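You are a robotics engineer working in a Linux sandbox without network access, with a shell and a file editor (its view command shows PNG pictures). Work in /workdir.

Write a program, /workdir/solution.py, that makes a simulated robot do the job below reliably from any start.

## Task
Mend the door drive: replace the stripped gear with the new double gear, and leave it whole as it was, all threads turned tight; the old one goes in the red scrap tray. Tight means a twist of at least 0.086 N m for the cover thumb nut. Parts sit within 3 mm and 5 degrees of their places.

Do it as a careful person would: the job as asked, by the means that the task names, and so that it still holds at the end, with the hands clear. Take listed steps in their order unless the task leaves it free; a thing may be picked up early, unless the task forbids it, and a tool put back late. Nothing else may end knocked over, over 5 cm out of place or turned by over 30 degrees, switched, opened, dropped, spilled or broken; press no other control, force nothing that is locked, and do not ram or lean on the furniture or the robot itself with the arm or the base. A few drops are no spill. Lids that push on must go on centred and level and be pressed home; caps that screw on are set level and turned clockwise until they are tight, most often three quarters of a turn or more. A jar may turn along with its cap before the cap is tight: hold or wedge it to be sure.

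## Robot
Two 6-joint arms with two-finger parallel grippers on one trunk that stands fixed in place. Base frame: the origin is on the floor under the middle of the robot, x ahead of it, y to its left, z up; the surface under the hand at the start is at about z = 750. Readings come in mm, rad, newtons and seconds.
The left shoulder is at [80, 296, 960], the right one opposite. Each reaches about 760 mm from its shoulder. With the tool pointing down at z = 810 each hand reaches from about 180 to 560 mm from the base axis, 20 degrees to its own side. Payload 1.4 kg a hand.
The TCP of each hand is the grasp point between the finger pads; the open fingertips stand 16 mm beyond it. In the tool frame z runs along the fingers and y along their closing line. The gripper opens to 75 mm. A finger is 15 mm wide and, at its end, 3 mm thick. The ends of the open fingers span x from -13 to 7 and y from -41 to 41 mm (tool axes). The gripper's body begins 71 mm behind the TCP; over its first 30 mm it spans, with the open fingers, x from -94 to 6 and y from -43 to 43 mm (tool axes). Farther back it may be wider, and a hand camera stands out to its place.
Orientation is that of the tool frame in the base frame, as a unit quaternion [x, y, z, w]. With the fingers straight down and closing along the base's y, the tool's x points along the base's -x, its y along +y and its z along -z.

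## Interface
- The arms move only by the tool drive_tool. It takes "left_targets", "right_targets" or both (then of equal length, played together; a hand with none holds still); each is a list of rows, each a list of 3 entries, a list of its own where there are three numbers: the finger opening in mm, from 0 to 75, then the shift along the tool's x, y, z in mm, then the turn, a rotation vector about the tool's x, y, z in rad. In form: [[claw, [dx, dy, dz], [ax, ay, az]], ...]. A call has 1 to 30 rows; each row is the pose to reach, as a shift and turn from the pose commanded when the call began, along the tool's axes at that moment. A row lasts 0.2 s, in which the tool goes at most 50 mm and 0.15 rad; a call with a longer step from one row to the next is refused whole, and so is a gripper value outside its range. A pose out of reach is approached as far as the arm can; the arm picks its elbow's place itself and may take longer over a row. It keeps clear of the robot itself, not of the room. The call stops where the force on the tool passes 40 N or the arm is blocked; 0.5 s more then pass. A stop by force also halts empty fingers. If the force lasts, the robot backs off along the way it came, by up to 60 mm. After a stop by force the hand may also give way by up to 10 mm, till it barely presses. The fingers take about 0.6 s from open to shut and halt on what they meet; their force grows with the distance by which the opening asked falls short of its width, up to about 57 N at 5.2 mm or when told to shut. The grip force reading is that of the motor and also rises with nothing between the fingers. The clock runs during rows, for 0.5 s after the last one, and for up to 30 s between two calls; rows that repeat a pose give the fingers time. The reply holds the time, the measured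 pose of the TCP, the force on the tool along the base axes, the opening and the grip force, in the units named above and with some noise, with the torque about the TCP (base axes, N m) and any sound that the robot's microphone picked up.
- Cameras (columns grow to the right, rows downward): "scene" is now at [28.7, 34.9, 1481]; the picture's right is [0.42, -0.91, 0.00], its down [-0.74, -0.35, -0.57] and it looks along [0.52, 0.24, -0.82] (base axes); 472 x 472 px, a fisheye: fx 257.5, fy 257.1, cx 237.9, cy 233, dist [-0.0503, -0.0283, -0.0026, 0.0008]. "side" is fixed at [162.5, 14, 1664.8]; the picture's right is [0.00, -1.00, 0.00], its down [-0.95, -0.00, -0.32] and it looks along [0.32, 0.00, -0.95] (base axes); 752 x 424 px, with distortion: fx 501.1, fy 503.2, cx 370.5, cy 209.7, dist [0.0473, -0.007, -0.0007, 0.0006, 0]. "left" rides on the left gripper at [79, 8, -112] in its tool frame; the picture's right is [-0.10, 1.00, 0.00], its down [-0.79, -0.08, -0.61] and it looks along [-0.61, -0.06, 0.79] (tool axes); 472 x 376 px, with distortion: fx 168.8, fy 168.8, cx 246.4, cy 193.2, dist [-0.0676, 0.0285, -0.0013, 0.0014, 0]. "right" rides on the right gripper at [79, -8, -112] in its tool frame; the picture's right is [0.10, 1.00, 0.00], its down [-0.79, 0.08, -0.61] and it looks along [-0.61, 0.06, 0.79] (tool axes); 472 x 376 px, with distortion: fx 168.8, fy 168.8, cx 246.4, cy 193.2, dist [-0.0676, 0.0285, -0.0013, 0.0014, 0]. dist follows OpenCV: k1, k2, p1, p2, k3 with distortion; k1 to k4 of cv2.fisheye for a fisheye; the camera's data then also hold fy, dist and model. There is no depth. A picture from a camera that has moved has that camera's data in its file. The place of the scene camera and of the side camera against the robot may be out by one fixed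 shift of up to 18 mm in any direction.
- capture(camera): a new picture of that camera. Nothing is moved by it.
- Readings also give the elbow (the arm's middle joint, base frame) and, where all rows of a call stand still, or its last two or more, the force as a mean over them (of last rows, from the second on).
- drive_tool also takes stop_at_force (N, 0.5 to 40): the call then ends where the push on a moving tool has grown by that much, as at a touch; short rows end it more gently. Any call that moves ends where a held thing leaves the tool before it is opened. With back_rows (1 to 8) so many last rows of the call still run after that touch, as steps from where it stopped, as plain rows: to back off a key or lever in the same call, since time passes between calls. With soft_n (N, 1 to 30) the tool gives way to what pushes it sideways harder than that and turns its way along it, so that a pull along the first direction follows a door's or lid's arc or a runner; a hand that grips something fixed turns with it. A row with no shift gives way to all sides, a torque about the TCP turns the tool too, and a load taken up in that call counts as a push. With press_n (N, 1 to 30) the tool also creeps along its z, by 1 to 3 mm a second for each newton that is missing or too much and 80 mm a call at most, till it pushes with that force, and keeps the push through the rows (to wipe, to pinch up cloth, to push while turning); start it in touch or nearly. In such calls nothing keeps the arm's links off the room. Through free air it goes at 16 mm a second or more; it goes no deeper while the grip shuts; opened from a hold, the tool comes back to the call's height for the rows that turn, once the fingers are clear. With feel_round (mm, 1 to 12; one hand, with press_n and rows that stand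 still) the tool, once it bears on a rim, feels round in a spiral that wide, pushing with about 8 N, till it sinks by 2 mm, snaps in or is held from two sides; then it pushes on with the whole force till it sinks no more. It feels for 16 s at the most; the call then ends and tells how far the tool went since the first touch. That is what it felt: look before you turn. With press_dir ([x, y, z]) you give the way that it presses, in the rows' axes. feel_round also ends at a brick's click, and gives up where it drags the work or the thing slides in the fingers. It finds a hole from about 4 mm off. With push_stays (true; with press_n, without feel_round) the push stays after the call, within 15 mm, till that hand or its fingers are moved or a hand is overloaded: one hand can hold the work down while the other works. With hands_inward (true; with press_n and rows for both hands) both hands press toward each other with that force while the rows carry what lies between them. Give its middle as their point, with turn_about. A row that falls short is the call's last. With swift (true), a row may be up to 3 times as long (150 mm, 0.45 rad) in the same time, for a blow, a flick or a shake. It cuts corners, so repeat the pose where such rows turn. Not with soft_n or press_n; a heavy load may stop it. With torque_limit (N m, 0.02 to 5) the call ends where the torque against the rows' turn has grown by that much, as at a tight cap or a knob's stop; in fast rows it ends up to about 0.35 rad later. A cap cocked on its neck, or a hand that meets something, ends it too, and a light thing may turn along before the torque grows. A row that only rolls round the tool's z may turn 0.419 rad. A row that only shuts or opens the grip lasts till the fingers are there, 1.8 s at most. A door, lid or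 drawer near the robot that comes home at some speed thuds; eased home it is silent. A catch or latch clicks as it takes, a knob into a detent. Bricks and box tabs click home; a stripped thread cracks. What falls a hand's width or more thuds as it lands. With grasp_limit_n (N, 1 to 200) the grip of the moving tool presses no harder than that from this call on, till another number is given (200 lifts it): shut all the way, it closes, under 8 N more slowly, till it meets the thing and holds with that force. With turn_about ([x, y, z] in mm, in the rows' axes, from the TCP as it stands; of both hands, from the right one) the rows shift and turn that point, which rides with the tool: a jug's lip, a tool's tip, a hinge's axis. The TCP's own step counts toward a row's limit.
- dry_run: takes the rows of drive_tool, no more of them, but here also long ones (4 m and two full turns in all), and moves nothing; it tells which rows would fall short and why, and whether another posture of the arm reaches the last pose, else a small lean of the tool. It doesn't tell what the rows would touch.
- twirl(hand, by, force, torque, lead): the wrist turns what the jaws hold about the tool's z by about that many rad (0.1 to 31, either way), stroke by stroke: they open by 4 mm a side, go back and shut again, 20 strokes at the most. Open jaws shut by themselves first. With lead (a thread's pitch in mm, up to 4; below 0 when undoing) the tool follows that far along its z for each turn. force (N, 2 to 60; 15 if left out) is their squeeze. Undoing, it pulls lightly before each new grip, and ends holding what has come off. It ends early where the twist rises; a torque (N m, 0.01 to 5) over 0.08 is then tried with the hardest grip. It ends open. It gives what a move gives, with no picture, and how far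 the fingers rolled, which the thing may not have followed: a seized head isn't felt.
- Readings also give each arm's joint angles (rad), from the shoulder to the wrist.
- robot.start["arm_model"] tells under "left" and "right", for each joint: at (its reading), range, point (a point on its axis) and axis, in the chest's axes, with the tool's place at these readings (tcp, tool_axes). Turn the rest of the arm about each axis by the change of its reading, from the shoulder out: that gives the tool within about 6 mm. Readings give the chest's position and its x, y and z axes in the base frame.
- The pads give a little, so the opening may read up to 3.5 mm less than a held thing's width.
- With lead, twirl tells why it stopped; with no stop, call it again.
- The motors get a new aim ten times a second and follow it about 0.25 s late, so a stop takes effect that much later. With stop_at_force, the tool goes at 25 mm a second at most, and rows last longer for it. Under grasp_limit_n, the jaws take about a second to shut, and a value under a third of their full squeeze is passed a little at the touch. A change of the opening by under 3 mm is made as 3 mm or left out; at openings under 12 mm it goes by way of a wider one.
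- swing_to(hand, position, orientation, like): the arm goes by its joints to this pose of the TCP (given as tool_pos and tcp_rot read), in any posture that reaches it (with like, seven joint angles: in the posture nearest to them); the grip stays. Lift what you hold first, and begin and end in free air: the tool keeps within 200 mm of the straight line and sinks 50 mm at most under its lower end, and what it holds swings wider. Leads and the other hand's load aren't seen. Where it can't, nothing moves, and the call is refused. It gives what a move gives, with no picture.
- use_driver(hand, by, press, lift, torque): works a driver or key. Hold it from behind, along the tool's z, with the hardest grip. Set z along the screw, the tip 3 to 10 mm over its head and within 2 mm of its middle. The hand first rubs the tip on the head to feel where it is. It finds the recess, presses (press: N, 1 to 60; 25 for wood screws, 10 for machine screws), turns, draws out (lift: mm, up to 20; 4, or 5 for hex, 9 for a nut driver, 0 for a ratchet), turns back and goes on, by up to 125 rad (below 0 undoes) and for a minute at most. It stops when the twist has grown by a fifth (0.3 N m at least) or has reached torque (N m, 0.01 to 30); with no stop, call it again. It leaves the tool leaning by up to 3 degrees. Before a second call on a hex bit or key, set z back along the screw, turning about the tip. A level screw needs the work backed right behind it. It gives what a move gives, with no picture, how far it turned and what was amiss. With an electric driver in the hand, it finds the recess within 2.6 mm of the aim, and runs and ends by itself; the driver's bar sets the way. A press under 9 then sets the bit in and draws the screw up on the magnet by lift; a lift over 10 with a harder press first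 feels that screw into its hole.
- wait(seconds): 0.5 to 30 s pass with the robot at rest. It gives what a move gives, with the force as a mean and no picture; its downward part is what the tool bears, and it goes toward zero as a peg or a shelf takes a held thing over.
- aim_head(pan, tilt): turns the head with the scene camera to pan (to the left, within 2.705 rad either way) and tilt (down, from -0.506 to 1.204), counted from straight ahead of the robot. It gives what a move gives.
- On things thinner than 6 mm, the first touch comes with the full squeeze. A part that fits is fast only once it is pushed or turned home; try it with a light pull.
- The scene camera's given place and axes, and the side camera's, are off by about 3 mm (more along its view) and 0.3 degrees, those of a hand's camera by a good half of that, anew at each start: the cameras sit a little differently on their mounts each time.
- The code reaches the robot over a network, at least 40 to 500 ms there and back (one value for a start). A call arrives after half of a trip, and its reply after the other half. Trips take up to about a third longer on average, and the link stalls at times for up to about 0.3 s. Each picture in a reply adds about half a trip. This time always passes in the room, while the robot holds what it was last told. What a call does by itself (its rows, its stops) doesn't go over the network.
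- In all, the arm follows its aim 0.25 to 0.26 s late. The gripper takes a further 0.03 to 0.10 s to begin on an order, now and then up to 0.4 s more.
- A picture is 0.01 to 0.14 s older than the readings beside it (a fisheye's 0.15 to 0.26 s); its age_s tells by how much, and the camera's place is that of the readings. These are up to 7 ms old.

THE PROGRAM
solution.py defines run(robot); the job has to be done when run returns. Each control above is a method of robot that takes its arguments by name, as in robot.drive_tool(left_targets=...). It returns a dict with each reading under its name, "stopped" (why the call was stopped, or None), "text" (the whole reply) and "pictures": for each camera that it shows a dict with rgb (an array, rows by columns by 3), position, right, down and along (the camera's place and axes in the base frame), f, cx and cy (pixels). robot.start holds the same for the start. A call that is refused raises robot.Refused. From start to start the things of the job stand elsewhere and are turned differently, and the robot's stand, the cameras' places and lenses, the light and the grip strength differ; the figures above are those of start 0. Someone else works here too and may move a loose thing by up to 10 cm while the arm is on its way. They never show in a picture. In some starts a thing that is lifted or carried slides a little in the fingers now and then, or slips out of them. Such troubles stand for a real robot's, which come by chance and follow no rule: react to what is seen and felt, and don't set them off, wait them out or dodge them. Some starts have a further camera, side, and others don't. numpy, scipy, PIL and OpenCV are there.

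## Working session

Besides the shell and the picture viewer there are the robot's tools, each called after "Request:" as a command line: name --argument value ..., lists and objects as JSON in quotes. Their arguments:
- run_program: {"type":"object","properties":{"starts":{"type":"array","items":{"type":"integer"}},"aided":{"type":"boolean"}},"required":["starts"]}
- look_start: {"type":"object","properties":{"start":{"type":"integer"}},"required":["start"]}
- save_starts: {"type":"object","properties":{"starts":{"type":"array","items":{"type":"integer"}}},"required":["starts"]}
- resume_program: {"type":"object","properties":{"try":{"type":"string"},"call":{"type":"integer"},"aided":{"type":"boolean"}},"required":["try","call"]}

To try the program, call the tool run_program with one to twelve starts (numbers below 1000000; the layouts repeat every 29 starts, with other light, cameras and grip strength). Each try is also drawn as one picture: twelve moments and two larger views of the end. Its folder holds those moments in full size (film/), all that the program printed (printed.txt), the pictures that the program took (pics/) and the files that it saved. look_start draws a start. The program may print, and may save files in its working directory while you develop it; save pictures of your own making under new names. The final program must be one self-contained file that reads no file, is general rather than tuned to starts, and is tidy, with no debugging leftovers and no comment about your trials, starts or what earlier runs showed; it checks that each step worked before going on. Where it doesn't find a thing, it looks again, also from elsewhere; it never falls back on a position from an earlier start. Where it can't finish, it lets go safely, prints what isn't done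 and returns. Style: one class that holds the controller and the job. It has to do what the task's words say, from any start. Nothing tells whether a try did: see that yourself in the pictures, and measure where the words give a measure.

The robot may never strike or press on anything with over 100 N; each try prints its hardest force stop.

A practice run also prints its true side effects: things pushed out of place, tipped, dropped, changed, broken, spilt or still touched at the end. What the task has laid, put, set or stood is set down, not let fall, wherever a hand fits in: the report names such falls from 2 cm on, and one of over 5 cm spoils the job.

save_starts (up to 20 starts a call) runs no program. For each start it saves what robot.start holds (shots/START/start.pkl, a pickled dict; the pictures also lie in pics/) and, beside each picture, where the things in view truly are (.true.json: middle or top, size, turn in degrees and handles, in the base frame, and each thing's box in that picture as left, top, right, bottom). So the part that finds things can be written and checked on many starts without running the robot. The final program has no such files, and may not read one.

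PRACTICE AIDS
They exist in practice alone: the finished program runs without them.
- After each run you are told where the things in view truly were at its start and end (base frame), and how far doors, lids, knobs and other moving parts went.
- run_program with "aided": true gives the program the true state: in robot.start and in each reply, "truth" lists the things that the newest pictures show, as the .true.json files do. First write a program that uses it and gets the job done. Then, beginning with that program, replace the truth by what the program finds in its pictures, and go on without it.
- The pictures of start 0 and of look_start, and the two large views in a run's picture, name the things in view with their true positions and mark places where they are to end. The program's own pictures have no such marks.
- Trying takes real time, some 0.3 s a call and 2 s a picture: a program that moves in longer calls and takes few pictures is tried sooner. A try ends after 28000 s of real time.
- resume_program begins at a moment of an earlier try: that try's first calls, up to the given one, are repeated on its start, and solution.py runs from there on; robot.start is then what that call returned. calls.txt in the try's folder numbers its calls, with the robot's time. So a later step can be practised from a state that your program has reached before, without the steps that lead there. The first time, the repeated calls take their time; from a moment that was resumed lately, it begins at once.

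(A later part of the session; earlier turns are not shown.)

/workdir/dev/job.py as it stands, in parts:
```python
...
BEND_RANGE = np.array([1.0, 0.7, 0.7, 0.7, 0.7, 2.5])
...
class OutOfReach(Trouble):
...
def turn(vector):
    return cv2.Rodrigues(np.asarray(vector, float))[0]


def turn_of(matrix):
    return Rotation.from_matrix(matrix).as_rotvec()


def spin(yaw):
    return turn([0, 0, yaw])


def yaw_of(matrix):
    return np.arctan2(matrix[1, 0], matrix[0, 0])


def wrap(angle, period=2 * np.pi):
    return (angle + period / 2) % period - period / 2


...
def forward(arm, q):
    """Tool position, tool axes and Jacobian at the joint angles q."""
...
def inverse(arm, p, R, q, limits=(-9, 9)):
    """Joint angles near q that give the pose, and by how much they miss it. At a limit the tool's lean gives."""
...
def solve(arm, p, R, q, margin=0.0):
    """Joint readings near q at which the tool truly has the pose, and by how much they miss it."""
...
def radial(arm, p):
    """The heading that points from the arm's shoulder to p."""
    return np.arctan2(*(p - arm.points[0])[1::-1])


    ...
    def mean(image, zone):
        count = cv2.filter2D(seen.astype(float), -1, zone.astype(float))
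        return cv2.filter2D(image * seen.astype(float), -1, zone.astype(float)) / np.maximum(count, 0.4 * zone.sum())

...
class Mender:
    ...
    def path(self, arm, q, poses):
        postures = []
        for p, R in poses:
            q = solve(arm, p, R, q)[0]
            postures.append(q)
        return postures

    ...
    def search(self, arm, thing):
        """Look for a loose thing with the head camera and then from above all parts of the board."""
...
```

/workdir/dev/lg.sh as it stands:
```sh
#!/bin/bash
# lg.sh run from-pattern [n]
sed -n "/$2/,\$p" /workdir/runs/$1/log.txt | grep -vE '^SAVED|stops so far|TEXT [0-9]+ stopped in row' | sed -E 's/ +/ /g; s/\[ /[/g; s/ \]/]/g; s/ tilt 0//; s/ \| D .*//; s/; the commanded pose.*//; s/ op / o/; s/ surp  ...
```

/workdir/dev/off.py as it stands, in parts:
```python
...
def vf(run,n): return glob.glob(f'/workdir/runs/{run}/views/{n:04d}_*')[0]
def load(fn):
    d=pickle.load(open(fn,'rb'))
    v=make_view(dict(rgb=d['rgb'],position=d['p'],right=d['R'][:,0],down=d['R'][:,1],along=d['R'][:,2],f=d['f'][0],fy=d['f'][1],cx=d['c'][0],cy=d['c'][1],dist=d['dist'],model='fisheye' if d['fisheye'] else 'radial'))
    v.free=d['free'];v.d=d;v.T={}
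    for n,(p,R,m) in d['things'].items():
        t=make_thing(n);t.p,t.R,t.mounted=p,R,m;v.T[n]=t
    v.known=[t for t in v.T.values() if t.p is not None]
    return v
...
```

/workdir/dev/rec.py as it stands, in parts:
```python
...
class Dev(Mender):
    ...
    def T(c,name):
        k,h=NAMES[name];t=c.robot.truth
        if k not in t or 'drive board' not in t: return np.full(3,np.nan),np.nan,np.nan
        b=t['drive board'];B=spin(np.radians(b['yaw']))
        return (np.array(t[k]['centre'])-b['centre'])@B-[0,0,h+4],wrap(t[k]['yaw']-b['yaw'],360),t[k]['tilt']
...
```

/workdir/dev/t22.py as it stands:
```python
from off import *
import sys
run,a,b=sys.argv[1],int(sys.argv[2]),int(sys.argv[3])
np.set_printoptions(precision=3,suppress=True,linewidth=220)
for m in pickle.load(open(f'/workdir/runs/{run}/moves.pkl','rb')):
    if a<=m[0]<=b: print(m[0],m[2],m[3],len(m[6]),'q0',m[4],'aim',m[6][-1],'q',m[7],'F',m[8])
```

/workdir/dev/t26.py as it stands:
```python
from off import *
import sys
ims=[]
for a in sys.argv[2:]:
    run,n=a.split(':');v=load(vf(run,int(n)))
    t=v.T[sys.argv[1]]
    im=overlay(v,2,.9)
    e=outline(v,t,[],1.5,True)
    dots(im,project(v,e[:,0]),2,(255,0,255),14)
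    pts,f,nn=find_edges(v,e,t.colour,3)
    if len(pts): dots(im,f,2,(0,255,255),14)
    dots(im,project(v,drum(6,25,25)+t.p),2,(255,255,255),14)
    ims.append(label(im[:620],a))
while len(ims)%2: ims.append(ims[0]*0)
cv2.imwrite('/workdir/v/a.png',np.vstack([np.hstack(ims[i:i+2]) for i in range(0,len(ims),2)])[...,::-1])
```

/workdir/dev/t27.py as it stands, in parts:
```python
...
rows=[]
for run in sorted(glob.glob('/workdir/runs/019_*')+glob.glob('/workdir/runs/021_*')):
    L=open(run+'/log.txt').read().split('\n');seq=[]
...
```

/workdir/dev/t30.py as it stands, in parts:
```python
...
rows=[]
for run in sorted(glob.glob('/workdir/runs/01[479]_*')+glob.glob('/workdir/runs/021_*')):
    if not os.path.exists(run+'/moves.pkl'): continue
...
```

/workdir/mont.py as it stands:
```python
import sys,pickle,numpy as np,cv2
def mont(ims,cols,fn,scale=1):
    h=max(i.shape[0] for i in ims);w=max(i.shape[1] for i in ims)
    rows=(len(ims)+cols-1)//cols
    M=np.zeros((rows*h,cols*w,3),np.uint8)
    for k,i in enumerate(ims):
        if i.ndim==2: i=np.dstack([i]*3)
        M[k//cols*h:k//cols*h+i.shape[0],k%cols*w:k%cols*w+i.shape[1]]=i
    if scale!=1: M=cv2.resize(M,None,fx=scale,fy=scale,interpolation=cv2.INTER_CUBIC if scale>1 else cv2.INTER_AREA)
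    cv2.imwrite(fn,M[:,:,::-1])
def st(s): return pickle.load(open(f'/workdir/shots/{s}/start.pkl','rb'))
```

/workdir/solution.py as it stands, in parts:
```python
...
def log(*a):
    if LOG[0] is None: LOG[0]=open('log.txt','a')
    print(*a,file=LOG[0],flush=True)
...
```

```bash
cd /workdir; dev/lg.sh 021_start21 '== fit the new' 50 175 | grep -v '^ File\|^ *[~^]\|^ self\|^ try\|^ return'; grep -B1 -A3 "spot.*new gear" runs/021_start21/log.txt | grep "new gear est" | head -4 | cut -c1-150; ls runs/021_start21/views | tail -24 | tr '\n' ' '
```

```text
===== fit the new gear
168 333s close_in G [-283.7 52.8 32.1] h -0.46 s[-29. -9.7 -13.] 1.00 1.00 o31.7 | new [-249.9 63.8 -0.] 0.0 true [-251. 62.9 -0.5] -174
 spot True new [-249.2 62.8 -2.4] -0.0 true [-251. 62.9 -0.5] -174 
 spot True new [-247.7 61.4 -6.9] -0.0 true [-251. 62.9 -0.5] -174 170 close_in G [-248.4 63.5 28.6] o31.7
 spot True new [-237.3 60.6 -7.6] -0.0 true [-251. 62.9 -0.5] -174 172 close_in G [-248.4 60.5 12.3] o31.7
 spot True new [-241.1 60.3 -7.8] -0.0 true [-251. 62.9 -0.5] -174 174 close_in G [-238.1 59.2 12.6] o31.7
 spot True new [-242.3 58.7 -5.8] -27.0 true [-252.4 60.1 0.5] -173 177 grasp G [-242.4 60. 13.4] o10.4
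 STOP 178 stopped in row 30 (left hand): the force on the tool passed its limit at 40 N (the readings are from after the stop)
Traceback (most recent call last):
<run_path>.Trouble: the left arm was stopped on its way: stopped in row 30 (left hand): the force on the tool passed its limit at 40 N (the readings are from after the stop)

 spot False tray [203.2 64. -0.] 2.0 true [205.1 62.2 0.] 0 
 spot True cover [12.7 -74.5 -4.] 2.1 true [8.5 -77.8 0.] 1 
 TEXT 180 left hand out of reach, approached as far as the arm can: row 1 (row 1: joint 3 at its end (1 is at the shoulder); short by 15.0 mm and 0.017 rad)
181 353s lay_aside G [24.6 42.7 100.] h 0.00 s[7.7 2.8 22.2] 0.76 0.66 o10.4 | new [29.8 43.3 81.6] -0.3 true [50.9 43.8 88.5] -146 tilt 10
 STOP 182 stopped in row 30 (left hand): the arm was blocked
 TEXT 182 left hand out of reach, approached as far as the arm can: row 29 (row 29: joint 4 at its end (1 is at the shoulder); short by 3.0 mm and 0.0 rad)
 set_down 182 lag 30.3 Fz -3.3 z 36.3
185 364s lay_aside G [-25.5 66.4 105.7] h 0.06 s[-5. -8. -4.7] 0.95 0.95 o31.7 | new [-28.8 70. 0.] 3.2 true [1.4 131.5 -2.5] 179 tilt 111
 spot False new [-28.8 70. 0.] 3.2 true [1.4 131.5 -2.5] 179 tilt 111 
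 spot False new [-28.8 70. 0.] 3.2 true [1.4 131.5 -2.5] 179 tilt 111 
189 380s overlook G [-90.6 51.4 103.3] h -0.00 s[5.9 0.2 2.2] 0.92 0.91 o31.7 | new [-28.8 70. 0.] 3.2 true [1.4 131.5 -2.5] 179 tilt 111
 spot False new [-28.8 70. 0.] 3.2 true [1.4 131.5 -2.5] 179 tilt 111 
191 382s overlook G [-97.6 -46.5 98.5] h -0.00 s[0.5 1.2 -1.4] 0.96 0.96 o31.7 | new [-28.8 70. 0.] 3.2 true [1.4 131.5 -2.5] 179 tilt 111
 spot False new [-28.8 70. 0.] 3.2 true [1.4 131.5 -2.5] 179 tilt 111 
193 385s overlook G [-198.7 50.6 98.6] h -0.01 s[-3.3 0.1 -1.4] 0.75 0.54 o31.7 | new [-28.8 70. 0.] 3.2 true [1.4 131.5 -2.5] 179 tilt 111
 spot False new [-28.8 70. 0.] 3.2 true [1.4 131.5 -2.5] 179 tilt 111 
195 388s overlook G [-203.6 -42.6 93.3] h 0.02 s[-6.7 6.1 -7.] 0.76 0.60 o31.7 | new [-28.8 70. 0.] 3.2 true [1.4 131.5 -2.5] 179 tilt 111
 spot False new [-28.8 70. 0.] 3.2 true [1.4 131.5 -2.5] 179 tilt 111 
197 393s overlook G [29.2 51.4 102.3] h -0.00 s[6.5 0.1 -1.2] 0.88 0.91 o31.7 | new [-28.8 70. 0.] 3.2 true [1.4 131.5 -2.5] 179 tilt 111
 spot False new [-28.8 70. 0.] 3.2 true [1.4 131.5 -2.5] 179 tilt 111 
199 396s overlook G [23.9 -44.9 97.] h 0.00 s[1.1 3.8 -2.8] 0.98 0.99 o31.7 | new [-28.8 70. 0.] 3.2 true [1.4 131.5 -2.5] 179 tilt 111
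 spot False new [-28.8 70. 0.] 3.2 true [1.4 131.5 -2.5] 179 tilt 111 
    spot True new gear est [-249.9   63.8   -0. ] 0.0 true [-251.    62.9   -0.5] -174 tilt 0 
168 333s close_in G [-283.7   52.8   32.1] h -0.46 surp [-29.   -9.7 -13. ] sh 1.00 1.00  op 31.7 | new gear est [-249.9   63.8   -0. ] 0.0 true [-251
    spot True new gear est [-249.2   62.8   -2.4] -0.0 true [-251.    62.9   -0.5] -174 tilt 0 
    spot True new gear est [-247.7   61.4   -6.9] -0.0 true [-251.    62.9   -0.5] -174 tilt 0 170 close_in G [-248.4   63.5   28.6] op 31.7
0145_lay_aside.pkl 0147_close_in.pkl 0149_close_in.pkl 0151_close_in.pkl 0153_grasp.pkl 0155_draw_off.pkl 0156_head.pkl 0158_lay_aside.pkl 0166_lay_aside.pkl 0168_close_in.pkl 0170_close_in.pkl 0172_close_in.pkl 0174_close_in.pkl 0177_grasp.pkl 0179_head.pkl 0181_lay_aside.pkl 0185_lay_aside.pkl 0187_head.pkl 0189_overlook.pkl 0191_overlook.pkl 0193_overlook.pkl 0195_overlook.pkl 0197_overlook.pkl 0199_overlook.pkl 
```

```bash
cd /workdir/dev; python t22.py 021_start21 167 184 | cut -c1-210; python - <<'EOF'
from off import *
M=pickle.load(open('/workdir/runs/021_start21/moves.pkl','rb'))
m=[m for m in M if m[0]==178][0]
np.set_printoptions(precision=2);print(m[6][::3])
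from mont import st
s=st(0) if False else None
EOF
python t26.py 'new gear' 021_start21:168 021_start21:172 021_start21:177 021_start21:181
```

```text
167 follow travel 13 q0 [0.893 0.402 1.961 0.456 1.546 0.137] aim [ 0.525  0.035  2.536  0.449  1.517 -0.703] q [ 0.53   0.023  2.536  0.46   1.52  -0.697] F [-4.1, 1.0, 0.6]
169 follow move 10 q0 [ 0.53   0.023  2.536  0.46   1.52  -0.697] aim [ 0.512  0.13   2.422  0.425  1.504 -0.726] q [ 0.517  0.119  2.428  0.433  1.512 -0.718] F [-3.1, 0.4, 0.3]
171 follow move 5 q0 [ 0.517  0.119  2.428  0.433  1.512 -0.718] aim [ 0.529  0.165  2.491  0.345  1.505 -0.704] q [ 0.529  0.152  2.484  0.352  1.513 -0.707] F [0.9, 0.7, 1.3]
173 follow move 4 q0 [ 0.529  0.152  2.484  0.352  1.513 -0.707] aim [ 0.544  0.205  2.42   0.375  1.507 -0.689] q [ 0.543  0.193  2.425  0.375  1.511 -0.693] F [-2.6, 2.8, 0.1]
175 follow move 2 q0 [ 0.543  0.193  2.425  0.375  1.511 -0.693] aim [ 0.531  0.162  2.46   0.351  1.508 -0.704] q [ 0.536  0.173  2.448  0.368  1.512 -0.699] F [3.9, -4.4, -1.5]
176 squeeze grasp 3 q0 [ 0.536  0.173  2.448  0.368  1.512 -0.699] aim [ 0.531  0.162  2.46   0.351  1.508 -0.704] q [ 0.536  0.173  2.448  0.369  1.512 -0.699] F [2.2, -2.1, -0.2]
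178 follow travel 31 q0 [ 0.536  0.173  2.448  0.369  1.512 -0.699] aim [ 0.682  1.188  0.34   1.504  1.516 -0.088] q [ 0.671  1.217  0.305  1.279  1.521 -0.091] F [-18.5, 14.1, 1.3]
[[ 0.53  0.12  2.39  0.46  1.51 -0.71]
 [ 0.54  0.05  2.25  0.67  1.51 -0.7 ]
 [ 0.55 -0.    2.16  0.8   1.52 -0.69]
 [ 0.55 -0.02  2.13  0.85  1.52 -0.69]
 [ 0.56  0.09  2.02  0.89  1.52 -0.65]
 [ 0.58  0.29  1.71  1.    1.51 -0.54]
 [ 0.61  0.56  1.3   1.15  1.51 -0.39]
 [ 0.65  0.83  0.88  1.3   1.5  -0.24]
 [ 0.67  1.03  0.57  1.41  1.5  -0.13]
 [ 0.68  1.11  0.46  1.45  1.5  -0.09]
 [ 0.68  1.19  0.34  1.5   1.52 -0.09]]
```

View /workdir/v/a.png

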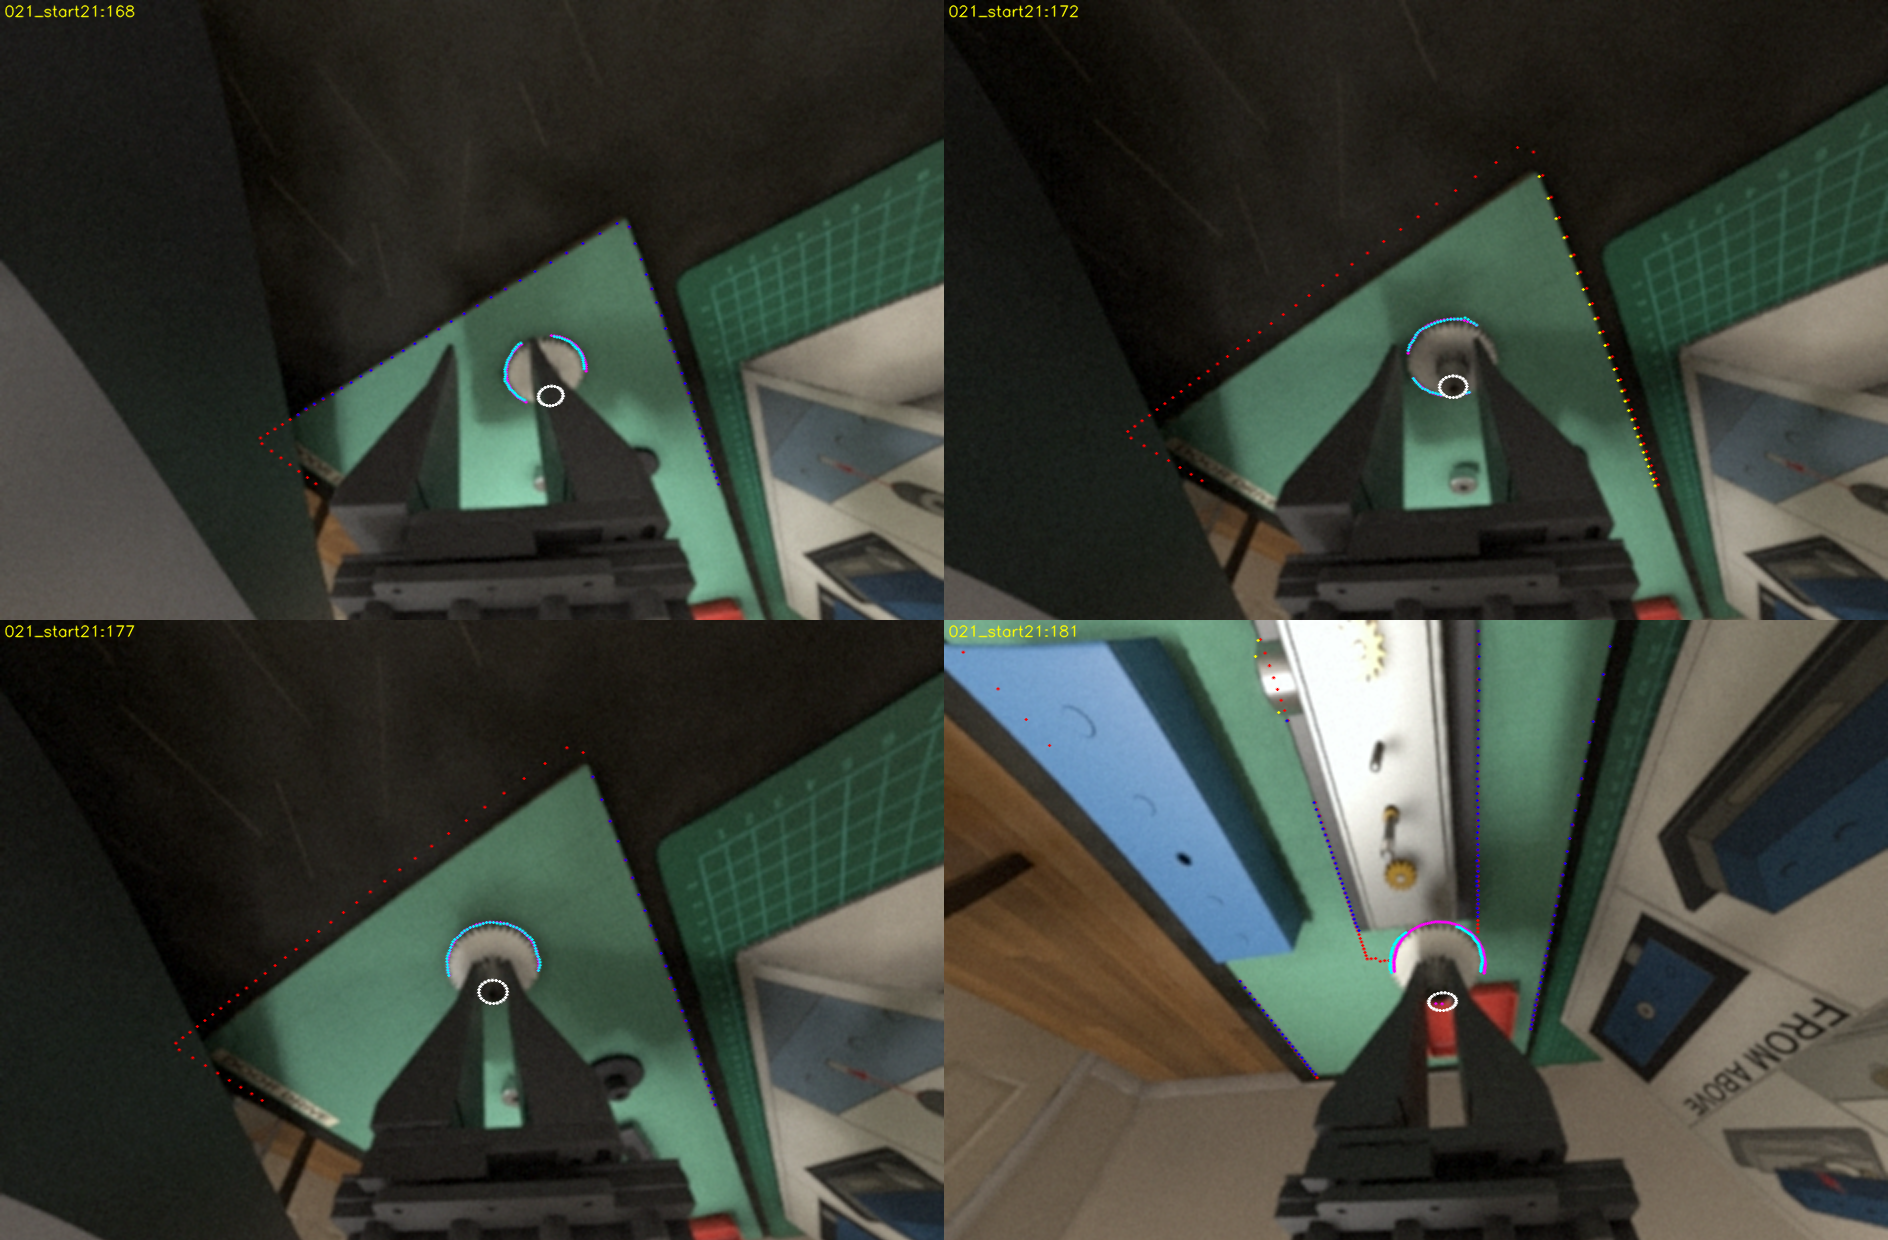

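```bash
cd /workdir/dev; python - <<'EOF'
from off import *
np.set_printoptions(precision=3)
d=pickle.load(open('/workdir/runs/021_start21/state_5.pkl','rb'));a=d['left']
for q,o in list(zip(a.postures,a.offsets))[-24:]: print(q,o)
for n in(168,170,172,174,177,181):
    v=load(vf('021_start21',n));print(n,v.d['q'],v.d['bend'])
EOF
```

```text
[ 0.694  0.813  1.14   1.132  1.333 -1.89 ] [ 0.009  0.171 -0.297  0.257  0.042 -0.009]
[0.661 0.819 1.077 1.185 1.709 1.895] [ 0.025  0.167 -0.295  0.262  0.061 -0.002]
[ 0.662  0.28   2.282  0.243  1.496 -0.097] [ 0.022  0.181 -0.265  0.221  0.051 -0.009]
[ 0.649  0.244  2.259  0.309  1.497 -0.104] [ 0.025  0.19  -0.259  0.208  0.05  -0.003]
[ 0.674  0.719  1.244  0.83   1.484 -0.084] [ 0.019  0.167 -0.283  0.253  0.07  -0.007]
[ 0.679  0.741  1.353  0.704  1.487 -0.079] [ 0.014  0.152 -0.263  0.25   0.063 -0.013]
[ 0.68   0.773  1.338  0.674  1.487 -0.079] [ 0.013  0.154 -0.27   0.255  0.062 -0.016]
[ 0.68   0.772  1.342  0.691  1.489 -0.08 ] [ 0.013  0.155 -0.265  0.251  0.06  -0.014]
[ 0.673  0.727  1.232  0.871  1.49  -0.088] [ 0.023  0.176 -0.291  0.256  0.064 -0.008]
[0.898 0.822 1.312 0.688 1.531 0.142] [ 0.003  0.162 -0.266  0.245  0.068 -0.032]
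[0.903 0.808 1.27  0.744 1.526 0.15 ] [ 0.002  0.184 -0.298  0.264  0.061 -0.029]
[ 0.674  0.726  1.244  0.828  1.49  -0.082] [ 0.023  0.174 -0.295  0.262  0.066 -0.008]
[ 0.677  0.747  1.318  0.733  1.489 -0.075] [ 0.018  0.16  -0.276  0.257  0.064 -0.013]
[ 0.676  0.762  1.339  0.697  1.489 -0.075] [ 0.019  0.154 -0.268  0.253  0.063 -0.014]
[ 0.671  0.723  1.232  0.846  1.488 -0.083] [ 0.025  0.175 -0.292  0.256  0.066 -0.008]
[ 0.49   0.289  2.197  0.326  1.47  -0.265] [ 0.021  0.117 -0.16   0.178  0.039 -0.004]
[ 0.485  0.351  2.074  0.392  1.486 -0.268] [ 0.023  0.117 -0.16   0.178  0.044 -0.001]
[ 0.667  0.625  1.408  0.767  1.485 -0.1  ] [ 0.009  0.159 -0.257  0.237  0.051 -0.016]
[ 0.681  0.655  1.481  0.667  1.5   -0.095] [ 0.006  0.141 -0.233  0.227  0.046 -0.021]
[ 0.682  0.673  1.499  0.633  1.501 -0.087] [ 0.006  0.138 -0.231  0.229  0.049 -0.022]
[ 0.674  0.632  1.417  0.763  1.502 -0.086] [ 0.019  0.159 -0.253  0.235  0.057 -0.013]
[0.874 0.348 2.071 0.394 1.551 0.122] [-0.005  0.124 -0.167  0.187  0.051 -0.031]
[0.893 0.402 1.961 0.456 1.546 0.137] [-0.009  0.124 -0.165  0.185  0.047 -0.035]
[ 0.53   0.023  2.536  0.46   1.52  -0.697] [ 0.06   0.176 -0.172  0.166  0.069  0.044]
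168 [ 0.53   0.023  2.536  0.46   1.52  -0.697] [ 0.06   0.176 -0.172  0.166  0.069  0.044]
170 [ 0.517  0.119  2.428  0.433  1.512 -0.718] [ 0.052  0.162 -0.168  0.167  0.062  0.033]
172 [ 0.529  0.152  2.484  0.352  1.513 -0.707] [ 0.051  0.178 -0.203  0.183  0.061  0.03 ]
174 [ 0.543  0.193  2.425  0.375  1.511 -0.693] [ 0.046  0.167 -0.191  0.179  0.059  0.025]
177 [ 0.536  0.173  2.448  0.369  1.512 -0.699] [ 0.048  0.171 -0.195  0.18   0.06   0.027]
181 [ 0.67   1.323  0.129  1.398  1.521 -0.09 ] [ 0.01   0.154 -0.359  0.261  0.052 -0.018]
```

```bash
cd /workdir/dev; python - <<'EOF'
from off import *
import os
np.set_printoptions(precision=2)
for run in sorted(glob.glob('/workdir/runs/021_*')+glob.glob('/workdir/runs/019_*')):
    f=sorted(glob.glob(run+'/state_*.pkl'))[-1];d=pickle.load(open(f,'rb'));a,b=d['left'],d['right']
    l=[x for x in open(run+'/log.txt') if ' overlook ' in x or 'close_in' in x][:2]
    print(os.path.basename(run)[2:].replace('_start',' '),'L',a.offsets.mean(0),'sd',a.offsets.std(0)[1:4],'R',b.offsets.mean(0)[1:4] if len(b.offsets) else '',[' '.join(x[x.index('surp')+4:x.index(' sh ')].split()) for x in l])
EOF
./lg.sh 021_start21 '== take off the nut' 5 170
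```

```text
9 12 L [ 0.01 -0.01  0.02 -0.03  0.02  0.03] sd [0.01 0.01 0.01] R [-0.02  0.06 -0.08] ['[12.6 -2.6 -0.9]', '[-0. 2.2 -1.7]']
9 20 L [ 0.01  0.02 -0.03  0.02 -0.01 -0.04] sd [0.01 0.02 0.01] R  ['[23.2 13.8 1.8]', '[0.3 1.1 0.1]']
9 27 L [ 0.02  0.06 -0.11  0.07  0.05 -0.01] sd [0.03 0.05 0.03] R [-0.02  0.02 -0.06] ['[ 0.7 -4.9 0.7]', '[ 1.9 -0.6 0.5]']
9 32 L [ 0.01  0.06 -0.1   0.09  0.01 -0.06] sd [0.02 0.04 0.03] R  ['[-15.5 5.9 -0.8]', '[-1.1 2.6 0.2]']
9 38 L [-0.01  0.    0.   -0.01 -0.02  0.03] sd [0.01 0.02 0.01] R [-0.    0.02 -0.03] ['[ 0.8 15.9 2.1]', '[ 0.4 0.8 -1.2]']
9 39 L [-0.01  0.12 -0.19  0.18  0.    0.03] sd [0.02 0.04 0.03] R [-0.07  0.11 -0.09] ['[-4.7 21.3 -1.8]', '[2.2 3.5 2.2]']
9 45 L [ 0.    0.04 -0.07  0.07  0.02 -0.05] sd [0.02 0.04 0.02] R [ 0.04 -0.08  0.08] ['[-7.7 -2.1 -0.6]', '[-1.9 1.8 0.7]']
9 46 L [ 0.01  0.02 -0.04  0.03  0.02 -0.01] sd [0.01 0.03 0.02] R  ['[ 8.4 13.2 -2.3]', '[0.7 1.6 0.5]']
9 47 L [ 0.01 -0.03  0.05 -0.08  0.    0.03] sd [0.02 0.04 0.02] R [ 0.09 -0.14  0.07] ['[15.5 -6.8 4.2]', '[-1.9 -1.1 -3.7]']
9 51 L [ 0.    0.05 -0.08  0.08 -0.01 -0.04] sd [0.02 0.03 0.02] R [-0.01  0.02  0.02] ['[-20.8 16. -0.6]', '[-0.8 -0.3 -0.7]']
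9 55 L [-0.01 -0.05  0.11 -0.09 -0.01  0.02] sd [0.03 0.05 0.02] R  ['[-6.1 11.8 1.9]', '[-1.2 0.1 -1.5]']
9 6 L [ 0.01  0.04 -0.08  0.06  0.01  0.05] sd [0.01 0.03 0.01] R [ 0.05 -0.08  0.09] ['[9.6 6.9 3.5]', '[1.1 1.1 1. ]']
1 11 L [ 0.   -0.    0.01 -0.01  0.02  0.08] sd [0.01 0.01 0.01] R [-0.01  0.03 -0.05] ['[1.5 7.1 1.5]', '[ 0.6 0.2 -0.8]']
1 14 L [ 0.02 -0.02  0.03 -0.04  0.04  0.04] sd [0.01 0.02 0.01] R [-0.03  0.05 -0.1 ] ['[22.6 6.6 2. ]', '[-0.1 0.7 -1.2]']
1 15 L [ 0.01 -0.07  0.14 -0.11 -0.    0.01] sd [0.02 0.04 0.02] R [ 0.09 -0.16  0.13] ['[14.9 10.8 -0.6]', '[-2.2 -1.4 -2.6]']
1 21 L [ 0.02  0.16 -0.27  0.24  0.05 -0.01] sd [0.02 0.04 0.03] R  ['[14.8 19.9 -8.5]', '[0. 3.7 0.9]']
1 23 L [ 0.02  0.02 -0.03  0.01  0.04  0.01] sd [0.02 0.02 0.01] R [ 0.06 -0.11  0.07] ['[-2. -5.9 3.5]', '[ 0.4 1.6 -0.8]']
1 24 L [ 0.01  0.04 -0.08  0.06  0.02  0.05] sd [0.02 0.04 0.02] R [ 0.05 -0.06  0.1 ] ['[ 3.1 18.9 -2.2]', '[2.1 0.6 0.6]']
1 25 L [ 0.01  0.05 -0.08  0.07  0.04  0.  ] sd [0.02 0.03 0.01] R [ 0.01 -0.03  0.03] ['[-2.4 4.5 -2.9]', '[2.7 2.1 1. ]']
1 49 L [ 0.01  0.02 -0.03  0.02 -0.02 -0.05] sd [0.01 0.02 0.01] R [ 0.03 -0.04  0.03] ['[17.8 9.9 -0.9]', '[ 0.6 1. -0. ]']
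1 61 L [ 0.01  0.06 -0.11  0.11  0.01 -0.05] sd [0.02 0.04 0.02] R [-0.06  0.14 -0.08] ['[-1.8 3.9 1.1]', '[-1.9 1.3 0.7]']
1 74 L [ 0.    0.03 -0.05  0.05  0.02 -0.05] sd [0.02 0.04 0.02] R [ 0.04 -0.06  0.07] ['[-7.1 15.3 -0.8]', '[-4.3 -1.2 -1.2]']
1 75 L [ 0.01  0.02 -0.03  0.03  0.01 -0.01] sd [0.01 0.02 0.01] R [ 0.07 -0.1   0.11] ['[-9.5 9.7 -1.3]', '[1.9 1.8 0.2]']
1 84 L [-0.01 -0.04  0.09 -0.06 -0.02 -0.  ] sd [0.02 0.03 0.02] R  ['[-10. -4.6 -2.9]', '[-0.4 -2.7 -2.3]']
===== take off the nut
6 14s overlook G [-45.3 52.6 122.] h -0.02 s[14.8 19.9 -8.5] 0.99 0.99 o74.9 | nut [1.2 28.4 67.] -0.2 true [-0.7 30.4 66.5] 0
8 17s close_in G [-1. 32.2 100.] h -0.01 s[0. 3.7 0.9] 0.96 1.00 o38.2 | nut [1.2 28.4 67.] -0.2 true [-0.7 30.4 66.5] 0
10 18s close_in G [-1.9 28.5 84.1] h -0.00 s[-2.3 -0.5 -1.4] 0.95 0.95 o38.2 | nut [1.2 28.4 67.] -0.1 true [-0.7 30.4 66.5] 0
12 20s close_in G [1.6 28.9 78.3] h -0.00 s[-0. 0.6 2.2] 0.99 0.99 o38.2 | nut [1.2 28.5 67.] -0.1 true [-0.7 30.4 66.5] 0
```

```bash
cd /workdir/dev; cat > t32.py <<'EOF'
from off import *
import os,copy
np.set_printoptions(precision=1,formatter={'float':lambda x:'%5.1f'%x})
D={}
for run in sorted(glob.glob('/workdir/runs/021_*')+glob.glob('/workdir/runs/019_*')):
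    f=sorted(glob.glob(run+'/state_*.pkl'))[-1];d=pickle.load(open(f,'rb'));a=d['left']
    b=d['truth']['drive board'];c=np.array(b['centre'])+[0,0,4.]
    t=(c-d['origin'])@d['frame'];dy=np.degrees(wrap(np.radians(b['yaw'])-yaw_of(d['frame'])))
    Rf=spin(np.radians(dy))
    E=[];O=[]
    for q,o in zip(a.postures,a.offsets):
        p0,R0,_=forward(a,q);p,R,_=forward(a,q+o);p=Rf@p+t;R=Rf@R
        H=spin(radial(a,p0))
        E.append(np.r_[(p-p0)@H,np.degrees(turn_of(R@R0.T)@H)]);O.append(np.degrees(inverse(a,p,R,q+o)[0]-q))
    E,O=np.array(E),np.array(O)
    print('%5s'%os.path.basename(run)[2:].replace('_start',' '),'t',t,'%.1f'%dy,'E',E.mean(0),E.std(0),'O',O.mean(0)[1:4],O.std(0)[1:4])
EOF
python t32.py
```

```text
 9 12 t [  1.3  -1.2  -0.9] 0.0 E [  2.6  -2.3  -1.0   0.9  -1.3   1.2] [  1.5   1.7   1.3   0.4   0.2   0.2] O [ -0.6   1.1  -1.9] [  0.5   0.6   0.3]
 9 20 t [ -0.9   3.9   1.8] 0.0 E [  1.8  -1.1   2.3  -0.5   0.6  -3.1] [  2.0   4.0   1.6   0.8   0.6   0.4] O [  0.7  -1.7   1.6] [  0.7   1.0   0.5]
 9 27 t [ -0.1   1.5   0.7] 0.0 E [  8.3  -0.6   0.6   2.9   1.0  -1.8] [  3.0   2.0   1.7   0.9   0.5   0.3] O [  3.5  -6.4   3.9] [  1.5   2.9   1.8]
 9 32 t [ -4.5   0.9  -0.8] 0.0 E [ -1.0   5.1  -3.2   1.2   2.6  -3.5] [  1.8   2.5   1.5   0.7   0.4   0.1] O [  3.0  -4.6   4.9] [  1.0   2.1   1.5]
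 9 38 t [ -2.0   0.3   2.1] 0.0 E [ -0.0  -0.1   1.0  -1.4  -0.5   1.8] [  2.7   1.9   1.2   0.4   0.2   0.3] O [ -0.5   0.5  -0.4] [  0.6   0.8   0.4]
 9 39 t [-11.7  11.4  -1.8] 0.0 E [ -6.7  16.6  -6.1  -0.1   6.2   2.2] [  3.0   3.1   1.3   0.5   0.4   0.2] O [  4.8  -6.7   8.2] [  0.7   1.4   1.0]
 9 45 t [  0.3   0.9  -0.6] 0.0 E [ -1.0   1.7  -1.4   1.3   1.6  -2.9] [  1.6   2.0   1.3   0.5   0.4   0.2] O [  2.6  -4.6   3.9] [  1.1   2.4   1.4]
 9 46 t [ -2.2   6.8  -2.3] 0.0 E [  0.8   5.3  -2.6   0.9   1.1  -0.9] [  2.8   2.7   1.4   0.4   0.3   0.2] O [  1.4  -1.6   1.3] [  0.7   1.3   0.8]
 9 47 t [  3.4  -6.1   4.2] 0.0 E [  8.8  -9.8   3.0  -0.0  -3.4   1.6] [  4.5   2.4   0.7   0.7   0.5   0.5] O [ -1.6   2.0  -3.9] [  1.3   2.4   1.5]
 9 51 t [ -8.5   3.3  -0.6] 1.5 E [ -3.1   7.1  -2.6  -0.4   2.4  -0.8] [  1.9   2.4   1.0   0.3   0.3   0.2] O [  2.0  -3.0   3.5] [  0.8   1.4   0.8]
 9 55 t [  1.9  -3.2   1.9] 0.0 E [ -3.1  -2.2   0.6  -0.9  -1.7   1.6] [  1.0   1.8   1.8   0.3   0.3   0.2] O [ -3.9   7.2  -5.3] [  1.6   3.0   1.4]
  9 6 t [ -6.7   3.4   3.5] 0.0 E [ -2.4   4.3   3.0   0.4   1.8   2.6] [  3.3   2.3   1.2   0.4   0.6   0.2] O [  1.0  -2.6   3.4] [  0.7   1.2   0.7]
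 1 11 t [ -1.3   0.0   1.5] 0.0 E [ -0.7   1.1   0.8   0.7  -0.3   4.4] [  1.5   3.0   1.3   0.6   0.6   0.2] O [ -0.5   0.7  -0.6] [  0.4   0.6   0.3]
 1 14 t [  1.4   0.9   2.0] 0.0 E [  2.4  -0.5   1.2   2.1  -1.1   1.4] [  1.5   1.8   1.2   0.4   0.3   0.3] O [ -0.7   0.8  -1.3] [  0.7   1.1   0.6]
 1 15 t [  6.4  -0.6  -0.6] 0.0 E [  2.8  -4.6  -1.5  -0.1  -2.3   0.3] [  1.9   2.4   1.0   0.3   0.2   0.2] O [ -2.3   4.6  -4.6] [  1.1   2.0   1.0]
 1 21 t [ -5.7  13.6  -8.5] 0.0 E [ -3.5  17.0 -14.4   3.2   7.9  -0.9] [  6.0   3.1   2.1   0.6   0.4   0.3] O [  8.5 -11.8  11.3] [  0.9   1.7   1.3]
 1 23 t [ -1.3  -0.9   3.5] 0.0 E [  3.3  -2.6   2.4   2.0  -0.1  -0.6] [  2.8   2.1   1.1   0.5   0.3   0.3] O [  0.5  -1.5   0.9] [  0.9   1.4   0.7]
 1 24 t [ -1.1   3.3  -2.2] 0.0 E [  1.4   1.9  -2.1   0.7   1.3   2.4] [  2.0   2.3   1.7   0.3   0.4   0.2] O [  2.4  -3.9   2.8] [  1.2   2.2   1.3]
 1 25 t [ -1.7   2.3  -2.9] 0.0 E [  0.2   2.1  -3.5   2.1   1.7  -0.5] [  2.4   2.4   1.7   0.4   0.2   0.2] O [  2.4  -3.5   2.9] [  0.9   1.6   0.7]
 1 49 t [ -1.3   3.6  -0.9] 0.0 E [  1.5  -0.1  -0.9  -0.7   0.5  -3.1] [  2.9   4.0   1.4   0.7   0.5   0.3] O [  0.9  -1.2   0.9] [  0.7   1.1   0.7]
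 1 61 t [ -9.8   4.9   1.1] 0.0 E [ -2.3   7.1   0.1   0.9   3.2  -3.4] [  3.2   4.0   1.0   0.5   0.7   0.2] O [  3.2  -5.9   6.3] [  1.0   1.9   1.1]
 1 74 t [  0.9   0.3  -0.8] 0.0 E [ -1.1   1.4  -0.5   1.4   1.2  -2.7] [  2.6   2.0   1.4   0.6   0.5   0.2] O [  1.8  -3.3   3.0] [  1.3   2.4   1.5]
 1 75 t [ -3.2   3.4  -1.3] 0.0 E [ -1.4   2.8  -1.8   0.9   1.0  -1.1] [  2.0   2.1   1.2   0.5   0.2   0.2] O [  0.8  -0.9   1.1] [  0.5   0.8   0.5]
 1 84 t [  3.9  -1.2  -2.9] 1.5 E [ -1.7  -2.6  -4.5  -1.2  -1.1   2.0] [  0.8   2.7   0.8   0.1   0.3   0.2] O [ -2.7   6.1  -4.8] [  0.9   1.7   0.8]
```

```bash
cd /workdir/dev; cat > t33.py <<'EOF'
from off import *
import os,copy
np.set_printoptions(precision=1,formatter={'float':lambda x:'%5.2f'%x})
S=[]
for run in sorted(glob.glob('/workdir/runs/021_*')+glob.glob('/workdir/runs/019_*')):
    f=sorted(glob.glob(run+'/state_*.pkl'))[-1];d=pickle.load(open(f,'rb'))
    for a in(d['left'],d['right']):
        if len(a.postures)<2: continue
        S.append((a,[(q,o,forward(a,q)[:2],forward(a,q+o)[:2]) for q,o in zip(a.postures,a.offsets)]))
def frames(kind,a,q,p0,R0):
    H=spin(radial(a,p0))
    return {'b':np.eye(3),'r':H,'t':R0}[kind]
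def run(kind,rng=BEND_RANGE,noise=.02,restw=.25):
    out=[]
    for a,L in S:
        Y=[]
        for q,o,(p0,R0),(p,R) in L:
            Y.append(o if kind=='j' else np.r_[(p-p0)@frames(kind[0],a,q,p0,R0),turn_of(R@R0.T)@frames(kind[1],a,q,p0,R0)])
        Y=np.array(Y);Q=a.postures;K=np.exp(-.5*(((Q[:,None]-Q)/rng)**2).sum(-1))
        for i in range(1,len(L)):
            m=Y[:i].mean(0);w=np.linalg.solve(K[:i,:i]+noise*np.eye(i),Y[:i]-m)
            rest=Y[i-1]-m-K[i-1,:i]@w
            y=m+K[i,:i]@w+rest*np.exp(-.5*(((Q[i]-Q[i-1])/BEND_RANGE/restw)**2).sum())
            q,o,(p0,R0),(p,R)=L[i]
            if kind=='j': pp,RR,_=forward(a,q+y)
            else: pp,RR=p0+frames(kind[0],a,q,p0,R0)@y[:3],turn(frames(kind[1],a,q,p0,R0)@y[3:])@R0
            far=np.sqrt((((Q[:i]-Q[i])/BEND_RANGE)**2).sum(1)).min()
            out.append((np.linalg.norm(pp-p),np.degrees(np.linalg.norm(turn_of(RR@R.T))),far,a.name=='right'))
    o=np.array(out);s=''
    for lab,m in(('near',(o[:,2]<.15)&(o[:,3]==0)),('mid',(o[:,2]>=.15)&(o[:,2]<.5)&(o[:,3]==0)),('far',(o[:,2]>=.5)&(o[:,3]==0)),('right',o[:,3]==1)):
        s+=' | %s %d %.2f %.1f %.1f r%.2f'%(lab,m.sum(),np.median(o[m,0]),np.percentile(o[m,0],95),o[m,0].max(),np.median(o[m,1]))
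    return s
if __name__=='__main__':
    for k in('j','bb','rr','rt','br','tt'): print('%2s'%k,run(k))
    for noise in(.05,.15,.4):
        for sc in(1,1.5): print('rr',noise,sc,run('rr',BEND_RANGE*sc,noise))
EOF
python t33.py
```

```text
 j  | near 1359 1.03 3.3 19.0 r0.19 | mid 172 2.10 5.3 20.3 r0.30 | far 128 3.65 8.7 33.2 r0.50 | right 51 5.33 14.2 23.6 r0.55
bb  | near 1359 1.02 3.2 18.9 r0.19 | mid 172 2.10 5.9 21.2 r0.38 | far 128 3.12 8.7 25.5 r0.59 | right 51 4.02 15.7 20.0 r0.81
rr  | near 1359 1.02 3.2 18.9 r0.19 | mid 172 2.05 6.2 23.0 r0.34 | far 128 3.14 8.5 25.6 r0.57 | right 51 3.97 13.9 18.7 r0.70
rt  | near 1359 1.02 3.2 18.9 r0.20 | mid 172 2.05 6.2 23.0 r0.41 | far 128 3.14 8.5 25.6 r1.41 | right 51 3.97 13.9 18.7 r1.95
br  | near 1359 1.02 3.2 18.9 r0.19 | mid 172 2.10 5.9 21.2 r0.34 | far 128 3.12 8.7 25.5 r0.57 | right 51 4.02 15.7 20.0 r0.70
tt  | near 1359 1.03 3.4 18.6 r0.20 | mid 172 2.11 6.1 21.3 r0.41 | far 128 3.76 9.9 25.3 r1.41 | right 51 6.96 23.7 33.0 r1.95
rr 0.05 1  | near 1359 1.02 3.3 18.6 r0.19 | mid 172 2.02 5.9 20.0 r0.32 | far 128 3.14 8.9 25.4 r0.55 | right 51 4.17 13.9 18.7 r0.70
rr 0.05 1.5  | near 1359 1.02 3.2 18.0 r0.20 | mid 172 2.02 5.8 19.7 r0.32 | far 128 3.35 9.1 23.3 r0.59 | right 51 4.03 14.0 19.1 r0.70
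rr 0.15 1  | near 1359 1.04 3.3 18.4 r0.20 | mid 172 2.09 5.8 19.0 r0.32 | far 128 3.19 9.4 25.3 r0.56 | right 51 4.42 13.9 18.6 r0.68
rr 0.15 1.5  | near 1359 1.07 3.4 18.1 r0.20 | mid 172 2.15 5.9 18.4 r0.33 | far 128 3.45 9.4 23.7 r0.59 | right 51 4.30 13.9 18.8 r0.70
rr 0.4 1  | near 1359 1.07 3.5 18.3 r0.20 | mid 172 2.30 6.0 16.9 r0.33 | far 128 3.43 9.4 25.4 r0.57 | right 51 4.68 13.9 18.4 r0.68
rr 0.4 1.5  | near 1359 1.07 3.6 18.1 r0.20 | mid 172 2.35 5.9 15.8 r0.34 | far 128 3.44 9.4 24.5 r0.59 | right 51 4.69 13.9 18.5 r0.67
```

```bash
cd /workdir/dev; python - <<'EOF'
from off import *
import os,re
np.set_printoptions(precision=2)
for run in sorted(glob.glob('/workdir/runs/021_*')+glob.glob('/workdir/runs/019_*')):
    M={m[0]:m for m in pickle.load(open(run+'/moves.pkl','rb'))}
    for l in open(run+'/log.txt'):
        x=re.search(r'STOP (\d+) stopped in row (\d+).*(passed its limit|blocked)',l)
        if x and int(x.group(1)) in M:
            m=M[int(x.group(1))];print(os.path.basename(run),x.groups(),m[1:4],'q0',m[4][1:4],'q',m[7][1:4],'min elbow %.2f'%m[6][:,2].min(),m[8])
    print(os.path.basename(run),'min elbow L/R',[round(min([m[6][:,2].min() for m in M.values() if m[1]==a]),2) for a in('left','right')],[l[:110] for l in open(run+'/log.txt') if 'TEXT' in l and 'stopped in row' not in l][:2])
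EOF
```

```text
019_start12 ('215', '5', 'passed its limit') ('left', 'thread_on', 'put_on') q0 [0.7  1.36 0.91] q [0.7  1.36 0.91] min elbow 1.33 [0.9, 0.4, -0.7]
019_start12 min elbow L/R [np.float64(0.88), np.float64(0.34)] ['   TEXT 215 stops so far: 1, the hardest at 40 N\n', '   TEXT 217 stops so far: 1, the hardest at 40 N\n']
019_start20 ('211', '5', 'passed its limit') ('left', 'thread_on', 'put_on') q0 [0.36 1.88 0.69] q [0.37 1.9  0.64] min elbow 1.88 [0.0, 0.8, 1.2]
019_start20 min elbow L/R [np.float64(0.34), np.float64(1.58)] ['   TEXT 211 stops so far: 1, the hardest at 40 N\n', '   TEXT 212 stops so far: 1, the hardest at 40 N\n']
019_start27 min elbow L/R [np.float64(0.61), np.float64(0.34)] []
019_start32 min elbow L/R [np.float64(0.76), np.float64(1.62)] []
019_start38 min elbow L/R [np.float64(0.67), np.float64(0.34)] []
019_start39 min elbow L/R [np.float64(0.92), np.float64(0.34)] []
019_start45 min elbow L/R [np.float64(0.34), np.float64(0.34)] []
019_start46 min elbow L/R [np.float64(0.56), np.float64(1.54)] []
019_start47 min elbow L/R [np.float64(0.58), np.float64(0.34)] []
019_start51 min elbow L/R [np.float64(0.57), np.float64(0.59)] []
019_start55 min elbow L/R [np.float64(0.34), np.float64(1.64)] []
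019_start6 min elbow L/R [np.float64(0.89), np.float64(0.34)] []
021_start11 min elbow L/R [np.float64(0.93), np.float64(0.34)] []
021_start14 ('184', '5', 'passed its limit') ('left', 'thread_on', 'put_on') q0 [0.76 1.26 0.94] q [0.76 1.29 0.9 ] min elbow 1.26 [-0.2, 0.0, -0.7]
021_start14 min elbow L/R [np.float64(0.73), np.float64(0.34)] []
021_start15 min elbow L/R [np.float64(0.34), np.float64(0.44)] []
021_start21 ('178', '30', 'passed its limit') ('left', 'follow', 'travel') q0 [0.17 2.45 0.37] q [1.22 0.31 1.28] min elbow 0.34 [-18.5, 14.1, 1.3]
021_start21 min elbow L/R [np.float64(0.34), np.float64(1.63)] ['   TEXT 180 left hand out of reach, approached as far as the arm can: row 1 (row 1: joint 3 at its end (1 is a', '   TEXT 182 left hand out of reach, approached as far as the arm can: row 29 (row 29: joint 4 at its end (1 is']
021_start23 min elbow L/R [np.float64(1.01), np.float64(0.34)] []
021_start24 ('487', '17', 'passed its limit') ('right', 'follow', 'travel') q0 [1.03 0.99 0.47] q [1.03 0.46 1.06] min elbow 0.34 [-2.3, 0.0, -3.6]
021_start24 min elbow L/R [np.float64(0.67), np.float64(0.34)] []
021_start25 ('213', '5', 'passed its limit') ('left', 'thread_on', 'put_on') q0 [0.82 1.14 0.95] q [0.83 1.12 0.95] min elbow 1.07 [0.2, 0.5, -0.6]
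021_start25 min elbow L/R [np.float64(0.71), np.float64(0.34)] []
021_start49 min elbow L/R [np.float64(0.45), np.float64(0.74)] []
021_start61 min elbow L/R [np.float64(0.7), np.float64(0.34)] []
021_start74 min elbow L/R [np.float64(0.34), np.float64(0.34)] []
021_start75 ('233', '5', 'passed its limit') ('left', 'thread_on', 'put_on') q0 [0.45 1.72 0.75] q [0.45 1.75 0.71] min elbow 1.73 [0.9, -0.1, -0.2]
021_start75 ('430', '6', 'passed its limit') ('right', 'follow', 'travel') q0 [1.15 0.58 1.07] q [1.27 0.52 1.23] min elbow 0.34 [-11.5, -6.6, -5.0]
021_start75 min elbow L/R [np.float64(0.34), np.float64(0.34)] []
021_start84 min elbow L/R [np.float64(0.41), np.float64(1.68)] []
```

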